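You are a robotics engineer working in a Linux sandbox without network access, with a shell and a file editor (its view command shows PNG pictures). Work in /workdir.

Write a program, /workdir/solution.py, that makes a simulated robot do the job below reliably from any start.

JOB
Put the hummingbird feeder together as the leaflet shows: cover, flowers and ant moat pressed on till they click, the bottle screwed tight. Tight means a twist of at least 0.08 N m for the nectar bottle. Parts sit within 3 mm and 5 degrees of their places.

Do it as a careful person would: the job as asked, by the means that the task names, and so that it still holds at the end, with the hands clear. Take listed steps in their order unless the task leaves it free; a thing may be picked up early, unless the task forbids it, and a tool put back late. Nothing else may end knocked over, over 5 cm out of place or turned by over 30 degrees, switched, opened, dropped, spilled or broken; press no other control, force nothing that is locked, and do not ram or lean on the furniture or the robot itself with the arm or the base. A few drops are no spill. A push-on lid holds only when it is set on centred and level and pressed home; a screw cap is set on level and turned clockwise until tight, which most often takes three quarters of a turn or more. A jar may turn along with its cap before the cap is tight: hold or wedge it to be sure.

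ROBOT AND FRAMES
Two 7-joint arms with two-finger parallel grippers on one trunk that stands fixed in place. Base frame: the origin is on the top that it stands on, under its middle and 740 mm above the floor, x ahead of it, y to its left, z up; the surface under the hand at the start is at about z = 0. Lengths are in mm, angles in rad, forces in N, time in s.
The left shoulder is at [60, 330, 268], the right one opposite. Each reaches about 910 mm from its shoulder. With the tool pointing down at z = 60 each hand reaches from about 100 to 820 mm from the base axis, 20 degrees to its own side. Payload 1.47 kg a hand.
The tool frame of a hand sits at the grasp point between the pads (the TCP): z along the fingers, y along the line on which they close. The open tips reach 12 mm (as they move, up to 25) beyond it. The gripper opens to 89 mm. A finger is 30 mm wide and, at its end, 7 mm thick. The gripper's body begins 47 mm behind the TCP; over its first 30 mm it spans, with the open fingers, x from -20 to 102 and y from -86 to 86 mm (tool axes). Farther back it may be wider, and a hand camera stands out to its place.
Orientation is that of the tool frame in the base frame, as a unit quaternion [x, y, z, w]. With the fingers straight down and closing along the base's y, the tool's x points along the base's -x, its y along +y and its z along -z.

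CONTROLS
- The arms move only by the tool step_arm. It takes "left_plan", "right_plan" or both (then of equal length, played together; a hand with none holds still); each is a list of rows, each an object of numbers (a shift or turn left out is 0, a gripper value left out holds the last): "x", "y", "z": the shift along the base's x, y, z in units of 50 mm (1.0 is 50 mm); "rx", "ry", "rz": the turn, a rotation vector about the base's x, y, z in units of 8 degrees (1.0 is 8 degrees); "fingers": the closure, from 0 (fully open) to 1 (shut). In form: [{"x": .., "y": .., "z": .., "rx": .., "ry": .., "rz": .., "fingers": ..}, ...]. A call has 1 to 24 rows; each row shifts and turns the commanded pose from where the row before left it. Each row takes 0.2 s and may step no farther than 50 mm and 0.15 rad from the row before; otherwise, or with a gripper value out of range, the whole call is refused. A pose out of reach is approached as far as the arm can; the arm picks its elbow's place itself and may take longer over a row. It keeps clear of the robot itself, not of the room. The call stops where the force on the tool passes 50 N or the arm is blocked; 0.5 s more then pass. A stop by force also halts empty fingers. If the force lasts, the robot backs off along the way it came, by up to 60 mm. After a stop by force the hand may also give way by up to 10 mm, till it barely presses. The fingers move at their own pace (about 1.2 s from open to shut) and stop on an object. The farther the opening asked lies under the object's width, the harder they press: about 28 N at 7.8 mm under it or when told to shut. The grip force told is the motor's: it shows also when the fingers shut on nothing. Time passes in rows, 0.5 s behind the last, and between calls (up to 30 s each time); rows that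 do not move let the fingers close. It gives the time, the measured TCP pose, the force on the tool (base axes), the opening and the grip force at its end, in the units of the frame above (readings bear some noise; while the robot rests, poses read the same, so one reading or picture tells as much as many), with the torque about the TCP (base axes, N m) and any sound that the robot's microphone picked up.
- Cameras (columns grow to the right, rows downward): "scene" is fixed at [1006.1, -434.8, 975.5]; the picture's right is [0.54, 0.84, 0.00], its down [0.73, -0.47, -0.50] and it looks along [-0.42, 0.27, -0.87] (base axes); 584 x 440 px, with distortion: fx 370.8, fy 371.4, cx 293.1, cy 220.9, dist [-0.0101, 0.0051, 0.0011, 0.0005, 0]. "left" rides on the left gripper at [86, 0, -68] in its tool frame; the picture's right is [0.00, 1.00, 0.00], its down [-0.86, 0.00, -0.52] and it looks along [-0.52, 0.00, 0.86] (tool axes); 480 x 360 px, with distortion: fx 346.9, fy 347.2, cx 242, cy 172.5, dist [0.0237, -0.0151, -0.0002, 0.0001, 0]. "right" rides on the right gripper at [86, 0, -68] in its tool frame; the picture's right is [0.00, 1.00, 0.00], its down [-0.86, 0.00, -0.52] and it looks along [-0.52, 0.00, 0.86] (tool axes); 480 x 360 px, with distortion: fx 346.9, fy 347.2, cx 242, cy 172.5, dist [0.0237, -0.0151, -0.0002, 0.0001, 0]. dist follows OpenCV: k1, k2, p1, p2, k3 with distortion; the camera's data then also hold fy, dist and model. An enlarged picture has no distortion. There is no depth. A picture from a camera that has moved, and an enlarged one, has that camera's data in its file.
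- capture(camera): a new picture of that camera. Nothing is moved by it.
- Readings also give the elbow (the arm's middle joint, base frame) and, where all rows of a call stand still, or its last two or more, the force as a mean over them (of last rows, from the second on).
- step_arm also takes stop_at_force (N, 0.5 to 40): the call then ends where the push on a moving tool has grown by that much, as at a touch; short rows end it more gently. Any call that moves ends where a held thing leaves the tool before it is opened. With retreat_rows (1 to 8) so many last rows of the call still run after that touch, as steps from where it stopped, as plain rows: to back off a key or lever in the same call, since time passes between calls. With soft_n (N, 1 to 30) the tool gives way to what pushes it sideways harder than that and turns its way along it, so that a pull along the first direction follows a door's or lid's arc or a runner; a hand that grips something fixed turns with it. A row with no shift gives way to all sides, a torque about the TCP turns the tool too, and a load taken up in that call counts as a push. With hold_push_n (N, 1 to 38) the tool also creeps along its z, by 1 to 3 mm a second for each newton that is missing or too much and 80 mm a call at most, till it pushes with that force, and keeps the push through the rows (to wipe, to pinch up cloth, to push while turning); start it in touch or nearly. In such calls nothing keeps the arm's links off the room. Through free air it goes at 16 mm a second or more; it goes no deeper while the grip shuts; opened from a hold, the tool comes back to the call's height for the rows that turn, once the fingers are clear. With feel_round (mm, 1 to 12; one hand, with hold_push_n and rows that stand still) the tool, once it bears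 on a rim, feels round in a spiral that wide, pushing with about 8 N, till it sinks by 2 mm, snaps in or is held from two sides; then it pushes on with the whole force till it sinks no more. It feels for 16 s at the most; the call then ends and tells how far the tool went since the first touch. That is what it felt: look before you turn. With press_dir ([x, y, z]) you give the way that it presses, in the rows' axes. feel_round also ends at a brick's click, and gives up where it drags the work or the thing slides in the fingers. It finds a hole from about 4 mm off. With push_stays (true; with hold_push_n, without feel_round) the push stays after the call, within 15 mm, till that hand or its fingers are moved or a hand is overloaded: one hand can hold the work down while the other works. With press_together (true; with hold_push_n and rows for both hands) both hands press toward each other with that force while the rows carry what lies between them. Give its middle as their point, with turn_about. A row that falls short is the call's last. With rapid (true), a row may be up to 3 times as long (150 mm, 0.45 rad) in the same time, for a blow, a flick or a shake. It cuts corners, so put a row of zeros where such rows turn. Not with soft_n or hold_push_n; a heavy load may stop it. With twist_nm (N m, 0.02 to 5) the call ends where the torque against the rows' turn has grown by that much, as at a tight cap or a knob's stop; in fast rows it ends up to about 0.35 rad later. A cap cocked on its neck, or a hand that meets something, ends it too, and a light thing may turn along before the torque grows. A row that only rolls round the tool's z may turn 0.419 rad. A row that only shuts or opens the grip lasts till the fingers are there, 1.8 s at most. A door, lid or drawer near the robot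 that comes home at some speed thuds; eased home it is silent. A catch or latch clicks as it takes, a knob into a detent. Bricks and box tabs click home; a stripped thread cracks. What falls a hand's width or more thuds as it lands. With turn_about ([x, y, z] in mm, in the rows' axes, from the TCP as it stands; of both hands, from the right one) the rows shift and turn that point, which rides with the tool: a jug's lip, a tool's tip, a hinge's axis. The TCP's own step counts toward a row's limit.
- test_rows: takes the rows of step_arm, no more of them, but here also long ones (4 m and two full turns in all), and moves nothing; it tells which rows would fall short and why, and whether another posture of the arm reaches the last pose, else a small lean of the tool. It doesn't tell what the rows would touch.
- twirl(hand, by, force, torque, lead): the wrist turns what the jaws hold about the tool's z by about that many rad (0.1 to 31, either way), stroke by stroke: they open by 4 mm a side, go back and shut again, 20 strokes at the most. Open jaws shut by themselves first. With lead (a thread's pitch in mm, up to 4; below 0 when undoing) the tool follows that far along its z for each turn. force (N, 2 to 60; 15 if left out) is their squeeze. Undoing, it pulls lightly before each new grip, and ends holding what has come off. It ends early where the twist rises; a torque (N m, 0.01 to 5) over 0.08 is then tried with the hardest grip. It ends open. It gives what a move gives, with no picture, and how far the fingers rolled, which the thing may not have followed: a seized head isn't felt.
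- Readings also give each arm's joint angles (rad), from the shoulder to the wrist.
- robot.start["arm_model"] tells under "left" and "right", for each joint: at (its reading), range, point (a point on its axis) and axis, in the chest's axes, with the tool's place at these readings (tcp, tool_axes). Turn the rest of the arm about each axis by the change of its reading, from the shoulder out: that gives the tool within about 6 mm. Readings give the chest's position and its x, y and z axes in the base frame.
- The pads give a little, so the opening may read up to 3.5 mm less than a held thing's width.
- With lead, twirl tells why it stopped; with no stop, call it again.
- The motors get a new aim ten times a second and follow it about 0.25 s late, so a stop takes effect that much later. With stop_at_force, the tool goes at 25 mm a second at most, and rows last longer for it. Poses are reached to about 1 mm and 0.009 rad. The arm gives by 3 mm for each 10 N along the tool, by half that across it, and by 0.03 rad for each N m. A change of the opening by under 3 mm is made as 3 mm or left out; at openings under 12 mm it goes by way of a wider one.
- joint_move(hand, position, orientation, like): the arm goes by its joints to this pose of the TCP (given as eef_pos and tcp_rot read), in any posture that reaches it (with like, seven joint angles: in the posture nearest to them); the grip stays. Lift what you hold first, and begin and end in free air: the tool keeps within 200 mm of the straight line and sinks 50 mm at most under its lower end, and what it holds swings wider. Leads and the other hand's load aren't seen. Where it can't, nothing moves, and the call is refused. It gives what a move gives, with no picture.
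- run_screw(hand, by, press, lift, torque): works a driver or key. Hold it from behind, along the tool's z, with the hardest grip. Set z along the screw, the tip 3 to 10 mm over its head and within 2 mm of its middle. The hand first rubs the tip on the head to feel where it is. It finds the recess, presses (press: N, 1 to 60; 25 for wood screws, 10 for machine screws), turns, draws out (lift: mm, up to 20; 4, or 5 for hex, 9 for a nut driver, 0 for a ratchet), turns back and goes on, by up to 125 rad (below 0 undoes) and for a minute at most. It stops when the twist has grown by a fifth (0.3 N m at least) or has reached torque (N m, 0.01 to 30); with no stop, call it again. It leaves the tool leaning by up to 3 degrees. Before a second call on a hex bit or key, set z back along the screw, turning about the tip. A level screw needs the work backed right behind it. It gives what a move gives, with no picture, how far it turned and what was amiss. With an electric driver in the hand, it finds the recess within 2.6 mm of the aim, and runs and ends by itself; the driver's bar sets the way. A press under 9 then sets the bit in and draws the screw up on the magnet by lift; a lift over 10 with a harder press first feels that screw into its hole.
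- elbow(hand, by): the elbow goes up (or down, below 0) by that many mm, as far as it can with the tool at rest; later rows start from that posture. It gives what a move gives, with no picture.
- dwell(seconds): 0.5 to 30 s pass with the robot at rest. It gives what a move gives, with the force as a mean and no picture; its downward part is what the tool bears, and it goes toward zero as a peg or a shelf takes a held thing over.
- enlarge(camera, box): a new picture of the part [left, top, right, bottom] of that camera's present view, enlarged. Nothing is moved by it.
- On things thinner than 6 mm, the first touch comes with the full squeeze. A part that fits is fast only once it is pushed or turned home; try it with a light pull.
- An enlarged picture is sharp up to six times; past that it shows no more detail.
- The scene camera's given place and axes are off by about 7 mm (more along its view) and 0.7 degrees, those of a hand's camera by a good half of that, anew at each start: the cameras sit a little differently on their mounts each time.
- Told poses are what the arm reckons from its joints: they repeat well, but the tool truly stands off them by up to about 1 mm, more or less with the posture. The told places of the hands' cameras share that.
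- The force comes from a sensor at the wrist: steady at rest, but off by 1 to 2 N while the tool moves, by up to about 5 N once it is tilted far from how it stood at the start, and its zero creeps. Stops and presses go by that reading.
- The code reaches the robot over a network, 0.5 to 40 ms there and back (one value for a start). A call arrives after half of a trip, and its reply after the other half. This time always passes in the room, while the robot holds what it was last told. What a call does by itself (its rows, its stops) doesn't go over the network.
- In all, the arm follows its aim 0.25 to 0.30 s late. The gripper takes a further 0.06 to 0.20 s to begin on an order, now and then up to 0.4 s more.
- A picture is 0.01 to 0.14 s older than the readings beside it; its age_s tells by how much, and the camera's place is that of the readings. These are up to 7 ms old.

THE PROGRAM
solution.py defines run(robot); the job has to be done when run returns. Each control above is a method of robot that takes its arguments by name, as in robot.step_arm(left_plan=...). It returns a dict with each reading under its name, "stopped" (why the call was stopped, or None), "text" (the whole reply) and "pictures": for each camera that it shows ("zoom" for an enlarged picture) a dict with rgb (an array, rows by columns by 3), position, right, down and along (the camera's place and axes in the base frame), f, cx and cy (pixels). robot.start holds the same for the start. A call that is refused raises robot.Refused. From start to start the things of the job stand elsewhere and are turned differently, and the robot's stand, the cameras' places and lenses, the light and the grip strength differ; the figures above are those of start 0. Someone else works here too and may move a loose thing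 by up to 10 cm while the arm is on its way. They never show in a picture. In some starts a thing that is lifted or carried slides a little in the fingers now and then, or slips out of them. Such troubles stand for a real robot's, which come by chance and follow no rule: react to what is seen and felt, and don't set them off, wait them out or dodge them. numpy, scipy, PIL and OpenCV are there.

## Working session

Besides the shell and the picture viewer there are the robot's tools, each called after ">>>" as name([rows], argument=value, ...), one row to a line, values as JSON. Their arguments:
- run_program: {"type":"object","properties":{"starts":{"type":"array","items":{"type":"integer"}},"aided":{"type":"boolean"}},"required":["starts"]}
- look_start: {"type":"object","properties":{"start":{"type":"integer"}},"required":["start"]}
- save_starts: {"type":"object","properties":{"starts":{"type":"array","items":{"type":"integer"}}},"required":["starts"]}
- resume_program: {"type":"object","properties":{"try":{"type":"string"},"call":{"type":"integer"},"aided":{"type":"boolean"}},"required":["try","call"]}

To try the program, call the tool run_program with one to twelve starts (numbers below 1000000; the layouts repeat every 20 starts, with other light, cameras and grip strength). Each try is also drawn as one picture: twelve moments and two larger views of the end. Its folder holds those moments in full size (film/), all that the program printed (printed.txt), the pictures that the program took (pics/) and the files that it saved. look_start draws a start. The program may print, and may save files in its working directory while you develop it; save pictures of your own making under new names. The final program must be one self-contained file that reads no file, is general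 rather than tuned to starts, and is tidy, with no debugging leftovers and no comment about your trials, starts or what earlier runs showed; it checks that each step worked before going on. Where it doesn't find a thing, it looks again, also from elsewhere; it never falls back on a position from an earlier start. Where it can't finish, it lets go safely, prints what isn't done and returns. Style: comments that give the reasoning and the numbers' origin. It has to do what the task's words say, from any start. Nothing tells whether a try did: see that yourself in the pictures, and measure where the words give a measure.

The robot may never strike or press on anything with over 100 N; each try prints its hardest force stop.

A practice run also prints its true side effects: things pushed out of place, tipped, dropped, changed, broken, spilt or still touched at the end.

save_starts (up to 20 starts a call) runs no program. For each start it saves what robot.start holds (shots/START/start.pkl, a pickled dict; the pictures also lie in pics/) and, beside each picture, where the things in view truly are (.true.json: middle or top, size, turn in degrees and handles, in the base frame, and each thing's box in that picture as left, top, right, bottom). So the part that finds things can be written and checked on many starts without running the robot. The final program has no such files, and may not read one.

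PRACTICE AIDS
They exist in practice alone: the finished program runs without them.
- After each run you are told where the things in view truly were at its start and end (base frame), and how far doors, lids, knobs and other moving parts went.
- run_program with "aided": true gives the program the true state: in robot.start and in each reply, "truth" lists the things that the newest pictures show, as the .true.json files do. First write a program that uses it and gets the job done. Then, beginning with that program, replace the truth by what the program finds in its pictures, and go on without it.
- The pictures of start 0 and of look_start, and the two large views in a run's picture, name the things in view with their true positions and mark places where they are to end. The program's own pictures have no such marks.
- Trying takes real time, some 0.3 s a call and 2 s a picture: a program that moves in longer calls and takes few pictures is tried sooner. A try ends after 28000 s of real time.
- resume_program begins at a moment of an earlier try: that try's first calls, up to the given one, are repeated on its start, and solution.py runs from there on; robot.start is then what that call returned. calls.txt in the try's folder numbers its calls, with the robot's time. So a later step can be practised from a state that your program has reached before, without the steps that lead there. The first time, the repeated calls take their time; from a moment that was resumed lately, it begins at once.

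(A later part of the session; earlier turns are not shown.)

```bash
cd /workdir && cat src/34_fit.py src/36_find.py
```

```text
# ---------------------------------------------------------------- fitting shapes to pictures

def edge_normals(corners):
    along = unit(np.roll(corners, -1, 0) - corners)
    return along[:, ::-1] * (1, -1)


def outside_by(corners, pixels):
    """How many pixels each point lies outside a convex outline; below zero inside."""
    normals = edge_normals(corners)
    return (pixels @ normals.T - (corners * normals).sum(1)).max(1)


def contour(shape, pose, view, spacing):
    """Points on the lines that the shape shows from this camera, about spacing pixels apart.

    Returns their places in the shape's frame, the lines' normals in the picture (pointing off the
    shape's colour), and each one's kind: 0 outline, 1 hole, 2 stripe."""
    camera = (view.at - pose[0]) @ pose[1]

    def traced(points, step):
        pixels = view.project(pose[0] + points @ pose[1].T)
        hull = outline_of(pixels)
        corners, ends = pixels[hull], np.c_[points, pixels][np.r_[hull, hull[0]]]
        run = np.r_[0, np.cumsum(np.linalg.norm(np.diff(ends[:, 3:], axis=0), axis=1) + 1e-6)]
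        stops = np.interp(np.arange(step / 2, run[-1] + step / 2, step), run, np.arange(len(run)))
        side = np.minimum(stops.astype(int), len(hull) - 1)
        samples = ends[side] + (ends[side + 1] - ends[side]) * (stops - side)[:, None]
        return corners, samples[:, :3], samples[:, 3:], edge_normals(corners)[side]

    found = []

    def keep(trace, wanted, sign, kind):
        found.append(np.c_[trace[1], sign * trace[3], np.full(len(trace[1]), kind)][wanted])

    def clear_of(trace, others):
        return np.all([outside_by(other[0], trace[2]) > 0.5 for other in others] + [trace[2][:, 0] < 1e9], 0)

    pieces = [traced(piece, spacing) for piece in shape.pieces]
    for trace in pieces:
        keep(trace, clear_of(trace, [other for other in pieces if other is not trace]), 1, 0)
    for points, hiders in shape.holes:
        if unit(camera - points[0])[2] > 0.2:
            trace = traced(points, spacing / 2)
            keep(trace, clear_of(trace, [pieces[i] for i in hiders]), -1, 1)
    for points in shape.stripes:
        trace = traced(points, spacing)
        keep(trace, (unit(trace[1] * (1, 1, 0)) * unit(camera - trace[1])).sum(1) > 0.25, 1, 2)
    found = np.vstack(found)
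    return found[:, :3], found[:, 3:5], found[:, 5]


def matches(shape, pose, view, reach, colour):
    """Looks up to reach mm to both sides of the shape's contour for the picture's own lines.

    Returns the contour points that the picture can show, for each the normal of the plane through
    the camera and the line that was found, and how clear that line is, from 0 to 1."""
    scale = view.pixels_per_mm(pose[0] + pose[1] @ shape.centre)
    local, normals, kinds = contour(shape, pose, view, np.clip(shape.size * scale / 45, 2, 8))
    points = pose[0] + local @ pose[1].T
    shown = view.shows(points)
    if shown.sum() < 8:
        return np.zeros((0, 3)), np.zeros((0, 3)), np.zeros(0)
    local, normals, kinds, pixels = local[shown], normals[shown], kinds[shown], view.project(points[shown])
    half = int(max(reach * scale, 2)) + 1
    steps = np.arange(-half - 4, half + 5)
    across = pixels[:, None] + steps[:, None] * normals[:, None]
    logs, tint = view.sample(view.logs, across), view.sample(colour, across)
    middle = np.arange(4, len(steps) - 4)
    # An edge is a change of colour; it counts fully where the part's own colour ends there.
    linear = np.exp(logs / 2)
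    change = np.linalg.norm(linear[:, middle + 1] - linear[:, middle - 1], axis=-1)
    fall = logs[:, middle - 3] - logs[:, middle + 3]
    if shape.colour == 'dark':
        ending = np.clip(-2 * fall.min(-1), 0, 1)  # a ratio, which also holds in deep shade
    else:
        ending = np.maximum(tint[:, middle - 3] - tint[:, middle + 3], (kinds[:, None] == 1) * fall.max(-1)).clip(0, 1)
    clear = np.tanh(change / 0.8) * (0.15 + 0.85 * np.tanh(ending / 0.4))
    # A stripe is a narrow dip in the green.
    dip = np.clip(np.minimum(logs[:, middle - 4, 1], logs[:, middle + 4, 1]) - logs[:, middle, 1], 0, None)
    change = np.where(kinds[:, None] == 2, dip, change)
    clear = np.where(kinds[:, None] == 2, np.tanh(dip / 0.2), clear)
    padded = np.pad(change, ((0, 0), (1, 1)), constant_values=np.inf)
    peaks = (change >= padded[:, :-2]) & (change >= padded[:, 2:])
    best = np.argmax(peaks * clear * np.exp(-0.5 * (steps[middle] / half) ** 2), 1).clip(1, len(middle) - 2)
    each = np.arange(len(best))
    before, top, after = (change[each, best + i] for i in (-1, 0, 1))
    offset = steps[middle][best] + np.clip((after - before) / (2 * (2 * top - before - after) + 1e-6), -1, 1)
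    hits = pixels + offset[:, None] * normals
    planes = unit(np.cross(view.rays(hits), view.rays(hits + normals[:, ::-1] * (1, -1))))
    return local, planes, (peaks * clear)[each, best]


def fit(shape, pose, views, slack, reaches=(8, 5, 3, 2, 1.2), frame=np.eye(3)):
    """Moves a shape from a first guess till its contour lies on the lines in the views.

    slack: how far the guess may be off, as three shifts and three turns in the axes of frame.
    Returns the pose and the share of the contour that the worst of the views bears out."""
    colours = [view.colour(shape.colour) for view in views]
    (start, first_rotation), rotation = pose, pose[1]
    centre = first = start + rotation @ shape.centre
    hold = np.kron(np.eye(2), frame.T) / np.array(slack, float)[:, None]
    for reach in reaches:
        found = [matches(shape, (centre - rotation @ shape.centre, rotation), view, reach, colour)
                 for view, colour in zip(views, colours)]
        local, planes, clear = (np.concatenate(column) for column in zip(*found))
        which = np.repeat(np.arange(len(views)), [len(each[0]) for each in found])
        cameras = np.array([view.at for view in views])[which]
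        pixel = np.array([1 / view.pixels_per_mm(centre) for view in views])[which]
        for narrowing in (0.6, 0.3, 0.2, 0.2):
            arms = (local - shape.centre) @ rotation.T
            misses = (planes * (centre + arms - cameras)).sum(1)
            spread = np.maximum(reach * narrowing, 0.7 * pixel)
            # Neighbouring points share their errors, so together they weigh as about 30 would.
            weights = clear / (1 + (misses / spread) ** 2) ** 2 / spread ** 2 * 30 * len(views) / max(len(local), 30)
            slopes = np.c_[planes, np.cross(arms, planes)]
            moved = hold @ np.r_[centre - first, turn_between(first_rotation, rotation)]
            step = np.linalg.solve(slopes.T * weights @ slopes + hold.T @ hold,
                                   -slopes.T @ (weights * misses) - hold.T @ moved)
            centre, rotation = centre + step[:3], turn(step[3:]) @ rotation
    borne = np.minimum(clear / 0.5, 1) * (np.abs(misses) < 0.45 + pixel)
    share = min(borne[which == i].sum() / max((which == i).sum(), 25) for i in range(len(views)))
    return (centre - rotation @ shape.centre, rotation), float(share)


# ---------------------------------------------------------------- finding things on the table

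REACHED = (-330, -930), (1030, 930)  # the corners of all that the arms can get at
CELL = 20.0
TALL = 75.0  # no part stands this high on the table


def stereo_points(first, second):
    """Points in the room from two views side by side, wherever both show the same marking."""
    right = unit(second.at - first.at)
    along = unit(first.axes[:, 2] - first.axes[:, 2] @ right * right)
    span, focal = 96, first.focal[0]  # 96 px of disparity reach as near as 220 mm
    columns, rows = np.meshgrid(np.arange(-span, first.size[0]), np.arange(first.size[1]))
    rays = (along + (columns[..., None] - first.middle[0]) / focal * right
            + (rows[..., None] - first.middle[1]) / focal * np.cross(along, right))
    greys = [view.sample(view.logs.mean(-1), view.project(view.at + 500 * rays)) for view in (first, second)]
    matcher = cv2.StereoSGBM_create(0, span, 7, 200, 1200, 1, 0, 15, 80, 1)
    shift = matcher.compute(*(np.clip((grey - 2.4) * 80, 0, 255).astype('u1') for grey in greys)) / 16
    slopes = [cv2.Sobel(grey, cv2.CV_32F, 1, 0) / 8 for grey in
              (greys[0], first.sample(greys[1], np.dstack([columns + span - shift, rows])))]
    both, one, two = (cv2.blur(a * b, (7, 7)) for a, b in (slopes, slopes[:1] * 2, slopes[1:] * 2))
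    good = (shift > 5) & (np.abs(slopes[0]) > 0.03) & (both > 0.9 * np.sqrt(np.abs(one * two)))
    points = first.at + rays[good] * focal * length(second.at - first.at) / shift[good, None]
    return points[first.shows(points, 6) & second.shows(points, 6)]


def leaflet_corners(points):
    """The corners of the sloping plane that holds most of the tall points, from the table up."""
    points = points[:: max(1, len(points) // 4000)]
    random, best = np.random.default_rng(0), np.zeros(len(points), bool)
    for _ in range(300 if len(points) > 300 else 0):
        first = points[random.integers(len(points))]
        near = np.linalg.norm(points - first, axis=1) < 300
        normal = unit(np.cross(*(random.choice(points[near], 2) - first)))
        on_it = near & (np.abs((points - first) @ normal) < 7)
        if 0.25 < abs(normal[2]) < 0.93 and on_it.sum() > best.sum() and points[on_it, 2].std() > 15:
            best = on_it
    if not best.any():
        return None
    for _ in range(2):
        middle = points[best].mean(0)
        normal = np.linalg.svd(points[best] - middle, full_matrices=False)[2][2]
        best = (np.abs((points - middle) @ normal) < 8) & (np.linalg.norm(points - middle, axis=1) < 300)
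    across = unit(np.cross(Z, normal))
    up = np.cross(normal, across)
    # The print ends about 12 mm short of the card's edges.
    left, right = np.percentile((points[best] - middle) @ across, (0.5, 99.5)) + (-15, 15)
    top = np.percentile((points[best] - middle) @ up, 99.5) + 20
    return np.array([middle + a * across + b * up for a, b in
                     ((left, -middle[2] / up[2]), (right, -middle[2] / up[2]), (right, top), (left, top))])


def leaflet_columns(corners):
    """Columns under the card and under its stand, which reaches 25 mm past the upper edge."""
    across, up = corners[1] - corners[0], corners[3] - corners[0]
    wide, deep, radius = length(across), length(up[:2]), 14
    return np.array([(*(corners[0] + across * a / wide + up * b / deep)[:2], radius, up[2] * min(b + 6, deep) / deep)
                     for a in np.linspace(radius - 3, wide - radius + 3, int(wide / 18))
                     for b in np.arange(radius - 3, deep + 25 - radius / 2, 16)])


def cell_columns(points):
    """Columns over the cells that hold many points and have such neighbours: no chance matches."""
    cells, which, counts = np.unique(np.round(points[:, :2] / CELL), axis=0, return_inverse=True, return_counts=True)
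    columns = np.array([(*cells[i] * CELL, CELL * 0.7, np.sort(points[which.ravel() == i, 2])[-6] + 10)
                        for i in np.flatnonzero(counts >= 15)]).reshape(-1, 4)
    alike = (np.abs(columns[:, None] - columns) < (1.5 * CELL, 1.5 * CELL, 1, 90)).all(-1)
    return columns[alike.sum(1) >= 3]


def tall_things(pairs):
    """The leaflet's corners, if it was seen, and columns for it and for all else that is tall."""
    points = np.vstack([stereo_points(*pair) for pair in pairs])
    points = points[(points[:, 2] > TALL) & ((points[:, :2] > REACHED[0]) & (points[:, :2] < REACHED[1])).all(1)]
    robot = np.vstack([MAST_BALLS] + [pairs[0][0].balls[hand][:5] for hand in HANDS])
    points = points[ball_gaps(points[:, None], 0, robot) > 45]
    corners = leaflet_corners(points)
    if corners is None:
        return None, cell_columns(points)
    card = leaflet_columns(corners)
    rest = cell_columns(points)
    beside = np.linalg.norm(rest[:, None, :2] - card[:, :2], axis=-1).min(1, initial=99) > 2 * CELL
    return corners, np.vstack([card, rest[beside]])


def dark_lines(dark):
    """Of a map of darkness with pixels of about 4 mm, what is narrow: not the floor or a shadow."""
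    return np.minimum(cv2.morphologyEx(dark, cv2.MORPH_TOPHAT, np.ones((11, 11), 'u1')) / 0.1, 1)


class TopView:
    """Views straightened onto a plane at about the parts' height and blended into one map."""

    STEP = 4.0

    def __init__(self, views, leaflet, low=REACHED[0], high=REACHED[1], height=18.0):
        x, y = np.meshgrid(*(np.arange(a, b, self.STEP) for a, b in zip(low, high)))
        self.points = np.dstack([x, y, np.full(x.shape, height)])
        self.views, self.weights, self.maps = views, [], {}
        for view in views:
            printed = np.zeros(view.rgb.shape[:2], 'u1')
            if leaflet is not None:
                # The leaflet's pictures show the same parts. Only what is before the camera is drawn.
                steps = np.linspace(0, 1, 30)[:, None]
                rim = np.vstack([a + steps * (b - a) for a, b in zip(leaflet, np.roll(leaflet, 1, 0))])
                if (view.depth(rim) > 30).sum() > 3:
                    fill(printed, view.project(rim[view.depth(rim) > 30]))
            seen = view.shows(self.points) & (view.sample(printed, view.project(self.points)) == 0)
            self.weights.append((seen * (500 / np.linalg.norm(self.points - view.at, axis=-1)) ** 4).astype('f4'))
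        self.seen = (sum(self.weights) > 0.05).astype('f4')

    def blend(self, colour):
        if colour not in self.maps:
            total = sum(weight * view.sample(view.colour(colour), view.project(self.points))
                        for view, weight in zip(self.views, self.weights))
            image = total / (sum(self.weights) + 1e-6) * self.seen
            self.maps[colour] = dark_lines(image) if colour == 'dark' else image
        return self.maps[colour]

    def band(self, image, inner, outer, least_seen, half=0.0, angle=0.0):
        """Round each place, the mean of an image between two distances from a line 2 half long.
        Where less than the least share of that band was seen, the unseen counts as zero."""
        steps = np.arange(-int((half + outer) / self.STEP), int((half + outer) / self.STEP) + 1) * self.STEP
        u, v = turn(-angle * Z)[:2, :2] @ np.reshape(np.meshgrid(steps, steps), (2, -1))
        distance = np.hypot(np.maximum(np.abs(u) - half, 0), v).reshape(len(steps), -1)
        kernel = ((distance >= inner) & (distance <= outer)).astype('f4')
        total, seen = (cv2.filter2D(each, -1, kernel / kernel.sum(), borderType=cv2.BORDER_CONSTANT)
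                       for each in (image, self.seen))
        return total / np.maximum(seen, least_seen)

    def places(self, bands, half=0.0):
        """The spots (score, place, angle) that best match a pattern of bands (colour, inner and
        outer radius, weight), best first. Only those with grey round them are on this table."""
        angles = around(2 + 2 * int(half / 4))[:1 + int(half / 4)]
        scores = np.array([sum(weight * self.band(self.blend(colour), inner, outer, 0.6 if weight > 0 else 0.2, half, angle)
                               for colour, inner, outer, weight in bands) for angle in angles])
        size = bands[0][2]
        best = scores.max(0) * np.clip(self.band(self.blend('grey'), size + 15, size + 60, 0.33) / 0.45, 0, 1)
        spots = []
        while best.max() > 0.12 and len(spots) < 8:
            at = np.unravel_index(best.argmax(), best.shape)
            spots.append((float(best[at]), self.points[at], angles[scores[(slice(None), *at)].argmax()]))
            best[np.linalg.norm(self.points - self.points[at], axis=-1) < 2 * size + half] = 0
        return spots


def silhouette_guesses(shape, rests, view, near, within):
    """Slides the shape's silhouette in each resting pose over the picture, up to within mm from a
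    place. Returns the poses where they cover most of the colour and least else, best first."""
    shrink = min(1.0, 48 / (shape.size * view.pixels_per_mm(near)))
    colour, hidden = (cv2.resize(image, None, fx=shrink, fy=shrink, interpolation=cv2.INTER_AREA)
                      for image in (view.colour(shape.colour), view.robot_mask))
    gain = np.where(hidden, -0.1, (dark_lines(colour) if shape.colour == 'dark' else colour) - 0.5).astype('f4')
    pixel, slide, half = view.project(near), int(within * view.pixels_per_mm(near) * shrink) + 1, 34
    corner = np.round(pixel * shrink) - half - slide
    window = cv2.warpAffine(gain, np.c_[np.eye(2), -corner], (2 * (half + slide) + 1,) * 2, borderValue=-0.2)
    guesses = []
    for rest in rests:
        height = shape.middle(rest)[2]
        at = view.ground(pixel, height) - rest[1] @ shape.centre

        def drawn(pieces):
            stamp = np.zeros((2 * half + 1,) * 2, 'u1')
            for piece in pieces:
                fill(stamp, (view.project(at + piece @ rest[1].T) - pixel) * shrink + half)
            return stamp.astype('f4')

        scores = cv2.matchTemplate(window, drawn(shape.pieces) * (1 - drawn(shape.window)), cv2.TM_CCORR)
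        _, score, _, best = cv2.minMaxLoc(scores)
        centre = view.ground((corner + best + half + 0.5) / shrink - 0.5, height)
        guesses.append((score, (centre - rest[1] @ shape.centre, rest[1])))
    return [pose for _, pose in sorted(guesses, key=lambda guess: -guess[0])]


def tilt_of(pose):
    return angle_between(pose[1][:, 2], Z)


def measure(shape, guess, views, floors):
    """Fits a thing that lies about. floors(place) gives the heights that it can lie on there.

    One picture tells distance and a slight tilt poorly, so the thing is taken to touch a floor, and
    to be upright if it nearly is, unless that fits clearly worse."""
    leeway = min(0.12, 6 / shape.size)
    pose, share = fit(shape, guess, views, (8, 8, 3, leeway, leeway, 0.3))
    found, middle, rotation = [(pose, share - 0.15)], shape.middle(pose), pose[1]
    if tilt_of(pose) < leeway:
        rotation, leeway = swing(rotation[:, 2], Z) @ rotation, 0.005
    for floor in floors(middle):
        height = shape.middle(shape.standing(rotation, middle, floor))[2]
        settled = shape.standing(rotation, views[-1].ground(views[-1].project(middle), height), floor)
        found.append(fit(shape, settled, views, (4, 4, 0.2, leeway / 3, leeway / 3, 0.2), (4, 2, 1.2)))
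    return max(found, key=lambda each: each[1])


def recognise(kind, view, near, floors, within=35):
    """The pose and share of the best fit to a part that lies within some mm of a place."""
    guesses = []
    for rests in kind.rests:
        poses = [kind.shape.standing(rest, near, max(floors(near))) for rest in rests]
        guesses += silhouette_guesses(kind.shape, poses, view, near, within)[:kind.tries]
    return max((measure(kind.shape, guess, [view], floors) for guess in guesses), key=lambda each: each[1])


def spokes_turned(pose, view):
    """The ring's pose with its x axis along one of its six spokes, which the outline doesn't show."""
    points = pose[0] + circle(74, 11, 180) @ pose[1].T
    light = view.sample(view.logs.max(-1), view.project(points)[None])[0]
    thin = np.clip(np.minimum(np.roll(light, 3), np.roll(light, -3)) - light, 0, 0.3) * view.shows(points)
    return pose[0], pose[1] @ turn(np.angle(thin @ np.exp(6j * around(180))) / 6 * Z)
```

```bash
cd /workdir && cat src/40_rig.py src/50_table.py
```

```text
# ---------------------------------------------------------------- moving and looking

# In transit the hand stays over all that may lie on the table unseen.
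UNSEEN = np.array([[0, 0, 5000, 45.0]])


def other(hand):
    return 'left' if hand == 'right' else 'right'


def outward(hand):
    return np.sign(SHOULDER[hand][1])


def from_shoulder(hand, places):
    return np.linalg.norm((places - SHOULDER[hand])[..., :2], axis=-1)


def camera_pose(at, along):
    """The tool pose that puts its camera at a place, looking along a way, with the picture level."""
    along = unit(along)
    right = unit(np.cross(Z, along))
    return compose((at, np.c_[right, np.cross(along, right), along]), invert(CAMERA_MOUNT))


def drawn_back(pose, by):
    return shifted(pose, -by * pose[1][:, 2])


class Rig:
    """The robot with its latest readings and what is known to be in its way. One arm works at a
    time; the other waits, folded up high."""

    def __init__(self, robot):
        self.robot, self.now, self.clicks, self.parked = robot, dict(robot.start), 0, set()
        self.correction = {hand: NO_CORRECTION for hand in HANDS}
        self.calibration = {hand: 0.0 for hand in HANDS}
        self.mount = {hand: compose(invert(self.pose(hand)), told_pose(robot.start['pictures'][hand]))
                      for hand in HANDS}
        self.load = {hand: NO_BALLS for hand in HANDS}
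        self.obstacles = {}
        # No wall stands within these discs (x, y, radius): round the mast, round the arms' feet,
        # which need this room to turn, round the hands as they started and straight ahead.
        self.free = [(0, 0, 125), (480, 0, 250)]
        for hand in HANDS:
            self.free += [(*SHOULDER[hand][:2], 190), (*self.pose(hand)[0][:2], 120), (400, 300 * outward(hand), 200)]

    def call(self, control, **arguments):
        reply = getattr(self.robot, control)(**arguments)
        self.now.update(reply)
        self.clicks += 'snap' in str(reply.get('heard'))
        return reply

    def pose(self, hand):
        return np.array(self.now[hand + '_eef_pos']), Rotation.from_quat(self.now[hand + '_tcp_rot']).as_matrix()

    def joints(self, hand):
        return np.array(self.now[hand + '_joint angles'])

    def width(self, hand):
        return self.now[hand + '_gripper_width']

    def twist(self, hand):
        return self.now[hand + '_wrist_torque'][2]

    def balls(self, hand):
        (at, rotation), load = self.pose(hand), self.load[hand]
        return np.vstack([robot_balls(hand, self.joints(hand), self.width(hand)),
                          np.c_[at + load[:, :3] @ rotation.T, load[:, 3]]])

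    def space(self, hand, width=None, without=None, extra=NO_BALLS, loaded=True, alone=False):
        """The room for one arm. Alone, it counts on the other arm's making way."""
        columns = [extra] + [each for thing, each in self.obstacles.items() if thing is not without]
        fixed = np.vstack([MAST_BALLS, self.balls(other(hand))[:5 if alone else None]])
        return Space(hand, self.width(hand) if width is None else width, np.vstack(columns), fixed,
                     np.array(self.free, float), self.load[hand] if loaded else NO_BALLS)

    def use(self, hand):
        self.park(other(hand))
        self.parked.discard(hand)

    def park(self, hand):
        if hand not in self.parked:
            options = [(out, yaw) for out in (0.9, 0.45, 0.0) for yaw in around(6)]
            ways = [[(SHOULDER[hand] + 210 * heading(out * outward(hand)) + 290 * Z, turn(yaw * Z) @ DOWN)]
                    for out, yaw in options]
            self.reach(hand, ways, np.array([1 - out for out, _ in options]))
            self.parked.add(hand)

    def reach(self, hand, ways, extra_costs=0.0, space=None, least_gap=0.0):
        """Travels to the first pose of the cheapest of the ways and returns that way's index."""
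        costs, joints = (space or self.space(hand)).postures(ways, self.joints(hand), least_gap)
        costs = costs + extra_costs
        for i in np.argsort(costs)[:5]:
            if np.isfinite(costs[i]) and self.travel(hand, joints[i]):
                return int(i)
        raise Failed(f'the {hand} hand finds no way there')

    def travel(self, hand, goal):
        """Goes by the joints along a clear path. False if there is none or the robot refuses it."""
        legs = self.space(hand, extra=UNSEEN).path(self.joints(hand), goal)
        return legs is not None and all(self.leg(hand, joints) for joints in legs)

    def leg(self, hand, joints, splits=2):
        position, rotation = tool_at(hand, joints)
        try:
            reply = self.call('joint_move', hand=hand, position=position.tolist(), like=joints.tolist(),
                              orientation=Rotation.from_matrix(rotation).as_quat().tolist())
        except self.robot.Refused:
            # A leg that bulges too far from the straight line is refused; its halves bulge less.
            middle = (self.joints(hand) + joints) / 2
            return splits > 0 and self.leg(hand, middle, splits - 1) and self.leg(hand, joints, splits - 1)
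        if reply['stopped']:
            raise Failed(f'the {hand} arm was stopped: {reply["stopped"]}')
        return True

    def step(self, hand, rows, **options):
        """Plays rows and says why they were stopped, if they were."""
        return self.call('step_arm', **{hand + '_plan': rows}, **options)['stopped']

    def rows(self, hand, pose):
        at, rotation = self.pose(hand)
        shift, spin = pose[0] - at, turn_between(rotation, pose[1])
        count = int(np.ceil(max(length(shift) / 30, length(spin) / 0.12, 1)))
        values = np.r_[shift / 50, np.degrees(spin) / 8] / count
        return [dict(zip(('x', 'y', 'z', 'rx', 'ry', 'rz'), values.tolist()))] * min(count, 24)

    def line(self, hand, pose):
        stopped = self.step(hand, self.rows(hand, pose))
        if stopped:
            raise Failed(f'the {hand} arm was stopped: {stopped}')

    def feel(self, hand, pose, force=3.5):
        """Goes straight to a pose unless it touches something. Returns how far short it ended."""
        self.step(hand, self.rows(hand, pose), stop_at_force=force)
        return length(pose[0] - self.pose(hand)[0])

    def push(self, hand, force):
        """Bears straight down with a force, which lasts till the next move."""
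        self.step(hand, [{}] * 2, hold_push_n=force, press_dir=[0, 0, -1])

    def roll(self, hand, angle, step, **options):
        """Turns the hand about the upright, clockwise from above, in rows of at most step rad."""
        count = min(int(abs(angle) / step) + 1, 24)
        return self.step(hand, [{'rz': -np.degrees(np.clip(angle / count, -step, step)) / 8}] * count, **options)

    def fingers(self, hand, width):
        self.step(hand, [{'fingers': float(np.clip(1 - width / OPEN, 0, 1))}])

    def view_of(self, hand, picture):
        return View(picture, hand, self.correction[hand], {each: self.balls(each) for each in HANDS},
                    self.mount[hand], self.width(hand))

    def capture(self, hand):
        return self.view_of(hand, self.robot.capture(camera=hand)['pictures'][hand])

    def enlarge(self, hand, box):
        return self.view_of(hand, self.robot.enlarge(camera=hand, box=[float(b) for b in box])['pictures']['zoom'])

    def close_up(self, hand, point, size):
        """An enlarged picture, at least size mm wide and high, round a point."""
        picture = self.robot.start['pictures'][hand]
        at, axes = compose(compose(self.pose(hand), self.mount[hand]), self.correction[hand])
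        x, y, depth = (point - at) @ axes
        high, wide = picture['rgb'].shape[:2]
        half = vec(wide, high) / 2 * np.clip(picture['f'] * size / max(depth, 1) / high, 1 / 6, 1)
        middle = vec(picture['cx'], picture['cy']) + picture['f'] * vec(x, y) / max(depth, 1)
        middle = np.clip(middle, half, vec(wide, high) - half)
        return self.enlarge(hand, np.r_[middle - half, middle + half])

    def calibrate(self, hand):
        """Finds how the camera truly sits from where it shows the open fingers, which stand in the
        picture's lower corners. Before a dark background it is tried again at the next stop."""
        if self.calibration[hand] > 0.75 or self.width(hand) < OPEN - 2:
            return
        views = [self.enlarge(hand, box) for box in ((0, 210, 200, 360), (280, 210, 480, 360))]
        for view in views:
            view.robot_mask[:] = 0
        tool = views[0].tool
        seen, share = fit(fingers_shape(self.width(hand)), tool, views, (4, 4, 4, 0.005, 0.005, 0.005),
                          (7, 6, 4, 3, 2, 1, 0.6), tool[1])
        if share > self.calibration[hand]:
            true_camera = compose(tool, compose(invert(seen), (views[0].at, views[0].axes)))
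            self.calibration[hand], self.correction[hand] = share, compose(invert(views[0].told), true_camera)

    def aim(self, hand, point, distance, spread, shunned=()):
        """Puts the camera at a distance from a point, with a free sight of all within spread mm of
        it, and if it can not from the shunned directions."""
        sides = np.array([heading(yaw) * np.cos(up) + Z * np.sin(up) for yaw in around(12) for up in (1.3, 1.05, 0.8, 0.55)])
        space = self.space(hand)
        steps = np.linspace(0.3, 0.9, 9)
        sight = point + distance * steps[:, None] * sides[:, None]
        widths = spread * (1 - steps)
        blocked = -np.minimum(space.room_gaps(sight, widths), ball_gaps(sight, widths, np.vstack([space.fixed, self.balls(hand)[:5]])))
        costs = 2 * np.abs(np.arcsin(sides[:, 2]) - 1.05) + 0.15 * np.clip(blocked, 0, 40)
        for side in shunned:
            costs += 1.5 * (sides @ side > 0.85)
        return sides[self.reach(hand, [[camera_pose(point + side * distance, -side)] for side in sides], costs, least_gap=12)]


# ---------------------------------------------------------------- keeping track of the parts

# Where each hand's camera surveys from, 540 mm up (x, y outward, heading in degrees): ahead, out
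# to its own side, back at the robot's feet and across the middle.
SURVEY_STOPS = (400, 250, 12), (370, 250, 100), (590, 260, 180), (380, 400, -90)
NOT_SURVEYED = np.array([[0, 0, 5000, 290.0]])  # higher than the leaflet
SPOTS = np.array([(x, y, 0.0) for x in range(100, 720, 15) for y in range(-450, 451, 15)])


class Part:
    """One thing on the table. Its pose is None while it is missing, and rough till a close view
    bears it out."""

    def __init__(self, kind):
        self.kind, self.shape = kind, kind.shape
        self.pose = self.view = None
        self.missed_at = []  # where it was looked for in vain
        self.seen_from = []  # the directions of the close looks so far

    @property
    def place(self):
        return self.shape.middle(self.pose)


class Table:
    """Where the parts are, loose or mounted in the feeder, and how they are found again."""

    def __init__(self, rig):
        self.rig, self.leaflet = rig, None
        self.parts = [Part(KINDS[name]) for name in ('basin', 'ring', 'cover', 'bottle', 'moat', 'board') + ('flower',) * 4]
        self.basin, self.ring, self.cover, self.bottle, self.moat, self.board, *self.flowers = self.parts
        self.mounted = []
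        self.standing_room = [(0, 0)] + [SHOULDER[hand][:2] for hand in HANDS]

    def note(self, part, pose, view=None):
        """Records a pose, with the view that bears it out. A rough one gets a wider berth."""
        part.pose, part.view = pose, view
        self.rig.obstacles.pop(part, None)
        if pose is not None:
            rough = view is None and part not in self.mounted
            self.rig.obstacles[part] = part.shape.columns(pose) + rough * vec(0, 0, 5, 5)
        if view is not None:
            # Whoever laid the part there had room for a hand round it.
            self.rig.free.append((*part.place[:2], 150))

    def lose(self, part, place=None):
        part.missed_at.append(part.place if place is None else place)
        self.note(part, None)

    def floors(self, part):
        """A function that gives the heights on which the part can lie at a place."""
        def heights(place):
            if part in self.mounted:
                return [part.kind.seat]
            raised = []
            if self.board.pose is not None and part is not self.board:
                inside = (vec(172.5, 35) - np.abs((place - self.board.pose[0]) @ self.board.pose[1])[:2]).min()
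                raised += [(12.0, inside)]
            if self.cover in self.mounted and self.cover.pose is not None:
                raised += [(43.0, 63 - length((place - self.cover.place)[:2]))]
            return ([height for height, inside in raised if inside > -10]
                    + [0.0] * all(inside < 10 for _, inside in raised))
        return heights

    def others_hidden(self, view, part):
        """Hides what is mounted on the part, and other parts that could be taken for it."""
        later = self.mounted[self.mounted.index(part) + 1:] if part in self.mounted else []
        for each in self.parts:
            twin = each.kind is part.kind and each is not part and (each.view is not None or each in self.mounted)
            if each.pose is not None and (twin or each in later):
                view.hide(each.shape, each.pose)
        return view

    def survey(self):
        """Looks over all that the arms can reach, in stereo pairs that also show what is tall."""
        rig, pairs = self.rig, []
        if 'tall' not in rig.obstacles:
            rig.obstacles['tall'] = NOT_SURVEYED
        for hand in sorted(HANDS, key=lambda each: each in rig.parked):
            rig.use(hand)
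            stops = [(vec(x, y * outward(hand), 540), np.radians(way * outward(hand))) for x, y, way in SURVEY_STOPS]
            while stops:
                poses = [camera_pose(at, heading(way + aside) * 0.62 - Z * 0.79) for at, way in stops for aside in (0, 0.25, -0.25)]
                ways = [[shifted(pose, side * 30 * pose[1][:, 1]) for side in sides] for pose in poses for sides in ((1, -1), (-1, 1))]
                try:
                    choice = rig.reach(hand, ways, np.tile([0, 0, 0.6, 0.6, 0.6, 0.6], len(stops)))
                except Failed:
                    break  # the other stops overlap these
                rig.calibrate(hand)
                first = rig.capture(hand)
                rig.line(hand, ways[choice][1])
                pairs.append((first, rig.capture(hand)))
                del stops[choice // 6]
        if not pairs:
            raise Failed('no camera gets a view of the table')
        self.leaflet, rig.obstacles['tall'] = tall_things(pairs)
        if self.leaflet is not None:
            self.standing_room += [corner[:2] for corner in self.leaflet[:2]]
        views = [view for pair in pairs for view in pair]
        self.spot(TopView(views, self.leaflet), [part for part in self.parts if part.pose is None])
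        if self.board.pose is not None and self.board.view is None:
            self.refine_board(sorted(views, key=lambda view: -view.shows(self.board.place + SOCKETS @ self.board.pose[1].T).sum()
                                     * view.pixels_per_mm(self.board.place))[:3], (14, 10, 6, 4, 3))

    def refine_board(self, views, reaches):
        at, rotation = self.board.pose
        pose, share = max((fit(BOARD, (at, rotation @ turn(end * Z)), views, (10, 10, 0.2, 0.002, 0.002, 0.05), reaches)
                           for end in (0, np.pi)), key=lambda each: each[1])
        if share > self.board.kind.enough:
            self.note(self.board, pose, views[0])

    def spot(self, top, parts):
        """Gives each of the missing parts the best place in a top view that nothing else explains."""
        places = {kind: top.places(kind.pattern, kind.half) for kind in {part.kind for part in parts}}
        for part in parts:
            def merit(found):
                score, place, _ = found
                for each in self.parts:
                    if each.pose is not None and each.shape.colour == part.shape.colour:
                        # What is mounted stands above the top view's plane and smears out in it.
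                        reach = 90 if each in self.mounted else each.shape.size / 2
                        score -= (1 if each.kind is part.kind or each.view is not None else 0.3) * (length((each.place - place)[:2]) < reach) * (not (each in self.mounted and part in self.mounted))
                return score - 0.2 * sum(length((missed - place)[:2]) < 30 for missed in part.missed_at[1:])

            best = max(places[part.kind], key=merit, default=None)
            if best is not None and merit(best) > 0.33:
                rest = turn(best[2] * Z) @ part.kind.rests[0][0]
                self.note(part, part.shape.standing(rest, best[1], max(self.floors(part)(best[1]))))
                self.standing_room.append(best[1][:2])

    def look_at(self, place, distance, spread, shunned=()):
        """Aims an empty hand's camera at a place. Returns the hand and the direction it looks from."""
        rig = self.rig
        hands = [hand for hand in HANDS if not len(rig.load[hand])]
        for hand in sorted(hands, key=lambda each: abs(from_shoulder(each, place) - 400) + 100 * (each in rig.parked)):
            try:
                rig.use(hand)
                return hand, rig.aim(hand, place, distance, spread, shunned)
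            except Failed as why:
                trouble = why
        raise trouble

    def locate(self, part):
        """Looks closely at a part. Where it isn't, looks from higher up, then over the whole table."""
        overviews = []
        for _ in range(7):
            if part.pose is None and part.missed_at and len(overviews) < 3:
                place = part.missed_at[-1] * (1, 1, 0)
                hand, side = self.look_at(place, 400, 100, overviews)
                overviews.append(side)
                self.spot(TopView([self.rig.capture(hand)], self.leaflet, place[:2] - 330, place[:2] + 330), [part])
            elif part.pose is None:
                self.survey()
                if part.pose is None:
                    break
            if part.pose is not None and self.study(part):
                return
        raise Failed(f'the {part.kind.name} is nowhere to be seen')

    def study(self, part):
        """Takes a close look at a part, and at what lies so near it that the fingers must mind it."""
        hand, side = self.look_at(part.place, 165 + 0.55 * part.shape.size, part.shape.size / 2, part.seen_from[-2:])
        part.seen_from.append(side)
        if not self.identify(part, hand):
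            self.lose(part)
            return False
        for each in self.parts:
            if each.pose is not None and each.view is None and each not in self.mounted:
                columns = self.rig.obstacles[each]
                gaps = np.linalg.norm(columns[:, :2] - part.place[:2], axis=1) - columns[:, 2]
                if gaps.min() < part.shape.size / 2 + 30:
                    self.identify(each, hand)
        return True

    def identify(self, part, hand):
        """Finds a part's pose anew in a picture from where the hand is."""
        view = self.others_hidden(self.rig.close_up(hand, part.place, part.shape.size + 60), part)
        if part is self.board:
            return self.refine_board([view], (8, 5, 3, 2))
        pose, share = recognise(part.kind, view, part.place, self.floors(part))
        if share > part.kind.enough:
            self.accept(part, spokes_turned(pose, view) if part is self.ring else pose, view)
        return share > part.kind.enough

    def confirm(self, part, hand):
        """Sees that a loose part is still as it was. The two views together tell its pose best."""
        view = self.others_hidden(self.rig.close_up(hand, part.place, part.shape.size + 50), part)
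        pose, share = measure(part.shape, part.pose, [part.view, view], self.floors(part))
        if share > part.kind.enough:
            self.note(part, pose, view)
        return share > part.kind.enough

    def track(self, part, hand, held=None):
        """Measures where a mounted part is now, looking past the held part."""
        view = self.others_hidden(self.rig.close_up(hand, part.place, part.shape.size + 20), part)
        if held is not None:
            view.hide(held.part.shape, compose(view.tool, held.pose))
        pose, share = fit(part.shape, part.pose, [view], (6, 6, 0.3, 0.003, 0.003, 0.15), (12, 8, 5, 3, 2, 1.2))
        if share > part.kind.enough:
            self.accept(part, pose, view)
        return share > part.kind.enough

    def accept(self, part, pose, view):
        """Takes a measured pose. The whole feeder goes with a mounted part, flat on the table."""
        if part not in self.mounted:
            return self.note(part, pose, view)
        for each in self.mounted:
            ...
```

```bash
cd /workdir && ls . dev exp runs v | head -200; cat dev/fake.py; cat dev/data.py
```

```text
.:
__pycache__
build.sh
dev
exp
mont.py
pics
runs
shots
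solution.py
src
start0
tv.py
v

dev:
arm_overlay.py
ba.py
ba1.py
ba2.py
carve.py
data.py
dims.json
fake.py
flt.py
layouts.pkl
mounts.pkl
ov.py
show.py
t.py
t_bas.py
t_bd.py
t_blk.py
t_blk2.py
t_col.py
t_fwd.py
t_plan.py
t_r.py
t_rec.py
t_site.py
t_st.py
t_sv.py
t_v.py

exp:
base.py
e1.py
e2.py
e3.py
e4.py
e5.py
e6.py
e7.py
e8.py
e9.py
head.py

runs:
002_start11
003_start11
004_start15
005_start15
005_start35
006_start0
006_start12
006_start16
006_start19
006_start3
006_start8
007_start3
008_start3
009_start104
009_start124
009_start144
009_start24
009_start4
009_start44
009_start64
009_start84
010_start4
011_start4
012_start4
013_start4
014_start4
015_start4

v:
a.png
all.png
b.png
m0.png
m1.png
m2.png
m3.png
sv0.png
sv3.png
sv8.png
truth.txt
# dry run on a purely kinematic stand-in
import pickle, json, sys, os, time, numpy as np
exec(open('/workdir/solution.py').read())
class Fake:
    class Refused(Exception): pass
    def __init__(s,i):
        s.start=pickle.load(open(f'/workdir/shots/{i}/start.pkl','rb')); s.tr=json.load(open(f'/workdir/shots/{i}/pics/000_scene.true.json'))['things']; s.start['truth']=s.tr
        s.q={h:np.array(s.start[h+'_joint angles']) for h in HANDS}; s.t=0; s.n=0
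    def rep(s):
        r=dict(stopped=None,text='',time_s=round(s.t,1))
        for h in HANDS:
            p,R=tool_at(h,s.q[h]); r.update({h+'_eef_pos':p,h+'_tcp_rot':Rotation.from_matrix(R).as_quat(),h+'_joint angles':s.q[h]})
        return r
    def joint_move(s,hand,position,orientation,like): s.t+=1+abs(s.q[hand]-like).max(); s.n+=1; s.q[hand]=np.array(like); return s.rep()
    def step_arm(s,**kw):
        for h in HANDS:
            for row in kw.get(h+'_plan',[]):
                p,R=tool_at(h,s.q[h]); p=p+50*vec(row['x'],row['y'],row['z']); R=turn(np.radians(8*vec(row['rx'],row['ry'],row['rz'])))@R
                s.q[h]=solve_joints(h,p[None],R[None],s.q[h][None])[0][0]; s.t+=.2
        s.t+=.5; return s.rep()
    def capture(s,camera): return dict(pictures=s.start['pictures'],truth=s.tr)
    def enlarge(s,camera,box): return dict(pictures=dict(zoom=s.start['pictures'][camera]))
os.chdir('/tmp')
for i in range(20):
    f=Fake(i); t0=time.time(); run(f)
    print(i,round(f.t),f.n,round(time.time()-t0,1))
import pickle, glob, sys, numpy as np, cv2
sys.path.insert(0,'/workdir'); from mont import mont
np.set_printoptions(precision=2,suppress=True,linewidth=170)
def load(pat='006_*'):
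    return {int(f.split('start')[1].split('/')[0]):pickle.load(open(f,'rb')) for f in sorted(glob.glob(f'/workdir/runs/{pat}/data.pkl'))}
import builtins
def lib():
    src=''.join(open(f).read() for f in sorted(glob.glob('/workdir/src/*.py')))
    open('/tmp/sol.py','w').write(src); sys.path.insert(0,'/tmp'); import sol; return sol
S=lib(); globals().update({k:v for k,v in vars(S).items() if not k.startswith('__')})
def mk(v,corr=None):
    at,ax=v['told']
    pic=dict(rgb=v['rgb'],position=at,right=ax[:,0],down=ax[:,1],along=ax[:,2],f=v['focal'][0],fy=v['focal'][1],cx=v['middle'][0],cy=v['middle'][1],dist=v.get('dist',0))
    balls={h:robot_balls(h,v['joints'][h],89) for h in HANDS} if 'joints' in v else v['balls']
    w=View(pic,v['camera'],corr or NO_CORRECTION,balls,v['tool'] and compose(invert(v['tool']),v['told']),v['width']); w.tag=v.get('tag'); w.thing=v.get('thing'); return w
def draw(view,shape,pose,text='',k=2,gamma=1):
    im=cv2.resize((255*(view.rgb[:,:,::-1]/255.)**gamma).astype('u1'),None,fx=k,fy=k,interpolation=cv2.INTER_CUBIC)
    loc,n,kind=contour(shape,pose,view,4); P=pose[0]+loc@pose[1].T
    for u,ok in zip(view.project(P),view.shows(P)): cv2.circle(im,tuple(np.round((u*k+(k-1)/2)*8).astype(int).tolist()),6,(0,255,0) if ok else (255,0,0),-1,shift=3)
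    cv2.putText(im,text,(4,22),0,.7,(0,255,255),2); return im
def corrections(D):
    C={'scene':NO_CORRECTION}
    for h in HANDS:
        F=[mk(v) for v in D['views'] if v['tag']=='finger' and v['camera']==h]
        for w in F: w.robot_mask=np.zeros(w.rgb.shape[:2],'u1')
        pose,sc=fit(fingers_shape(F[0].width),F[0].tool,F,(4,4,4,.005,.005,.005),(7,6,4,3,2,1,.6),F[0].tool[1])
        C[h]=compose(compose(invert(F[0].told),F[0].tool),compose(invert(pose),F[0].told))
    return C
```

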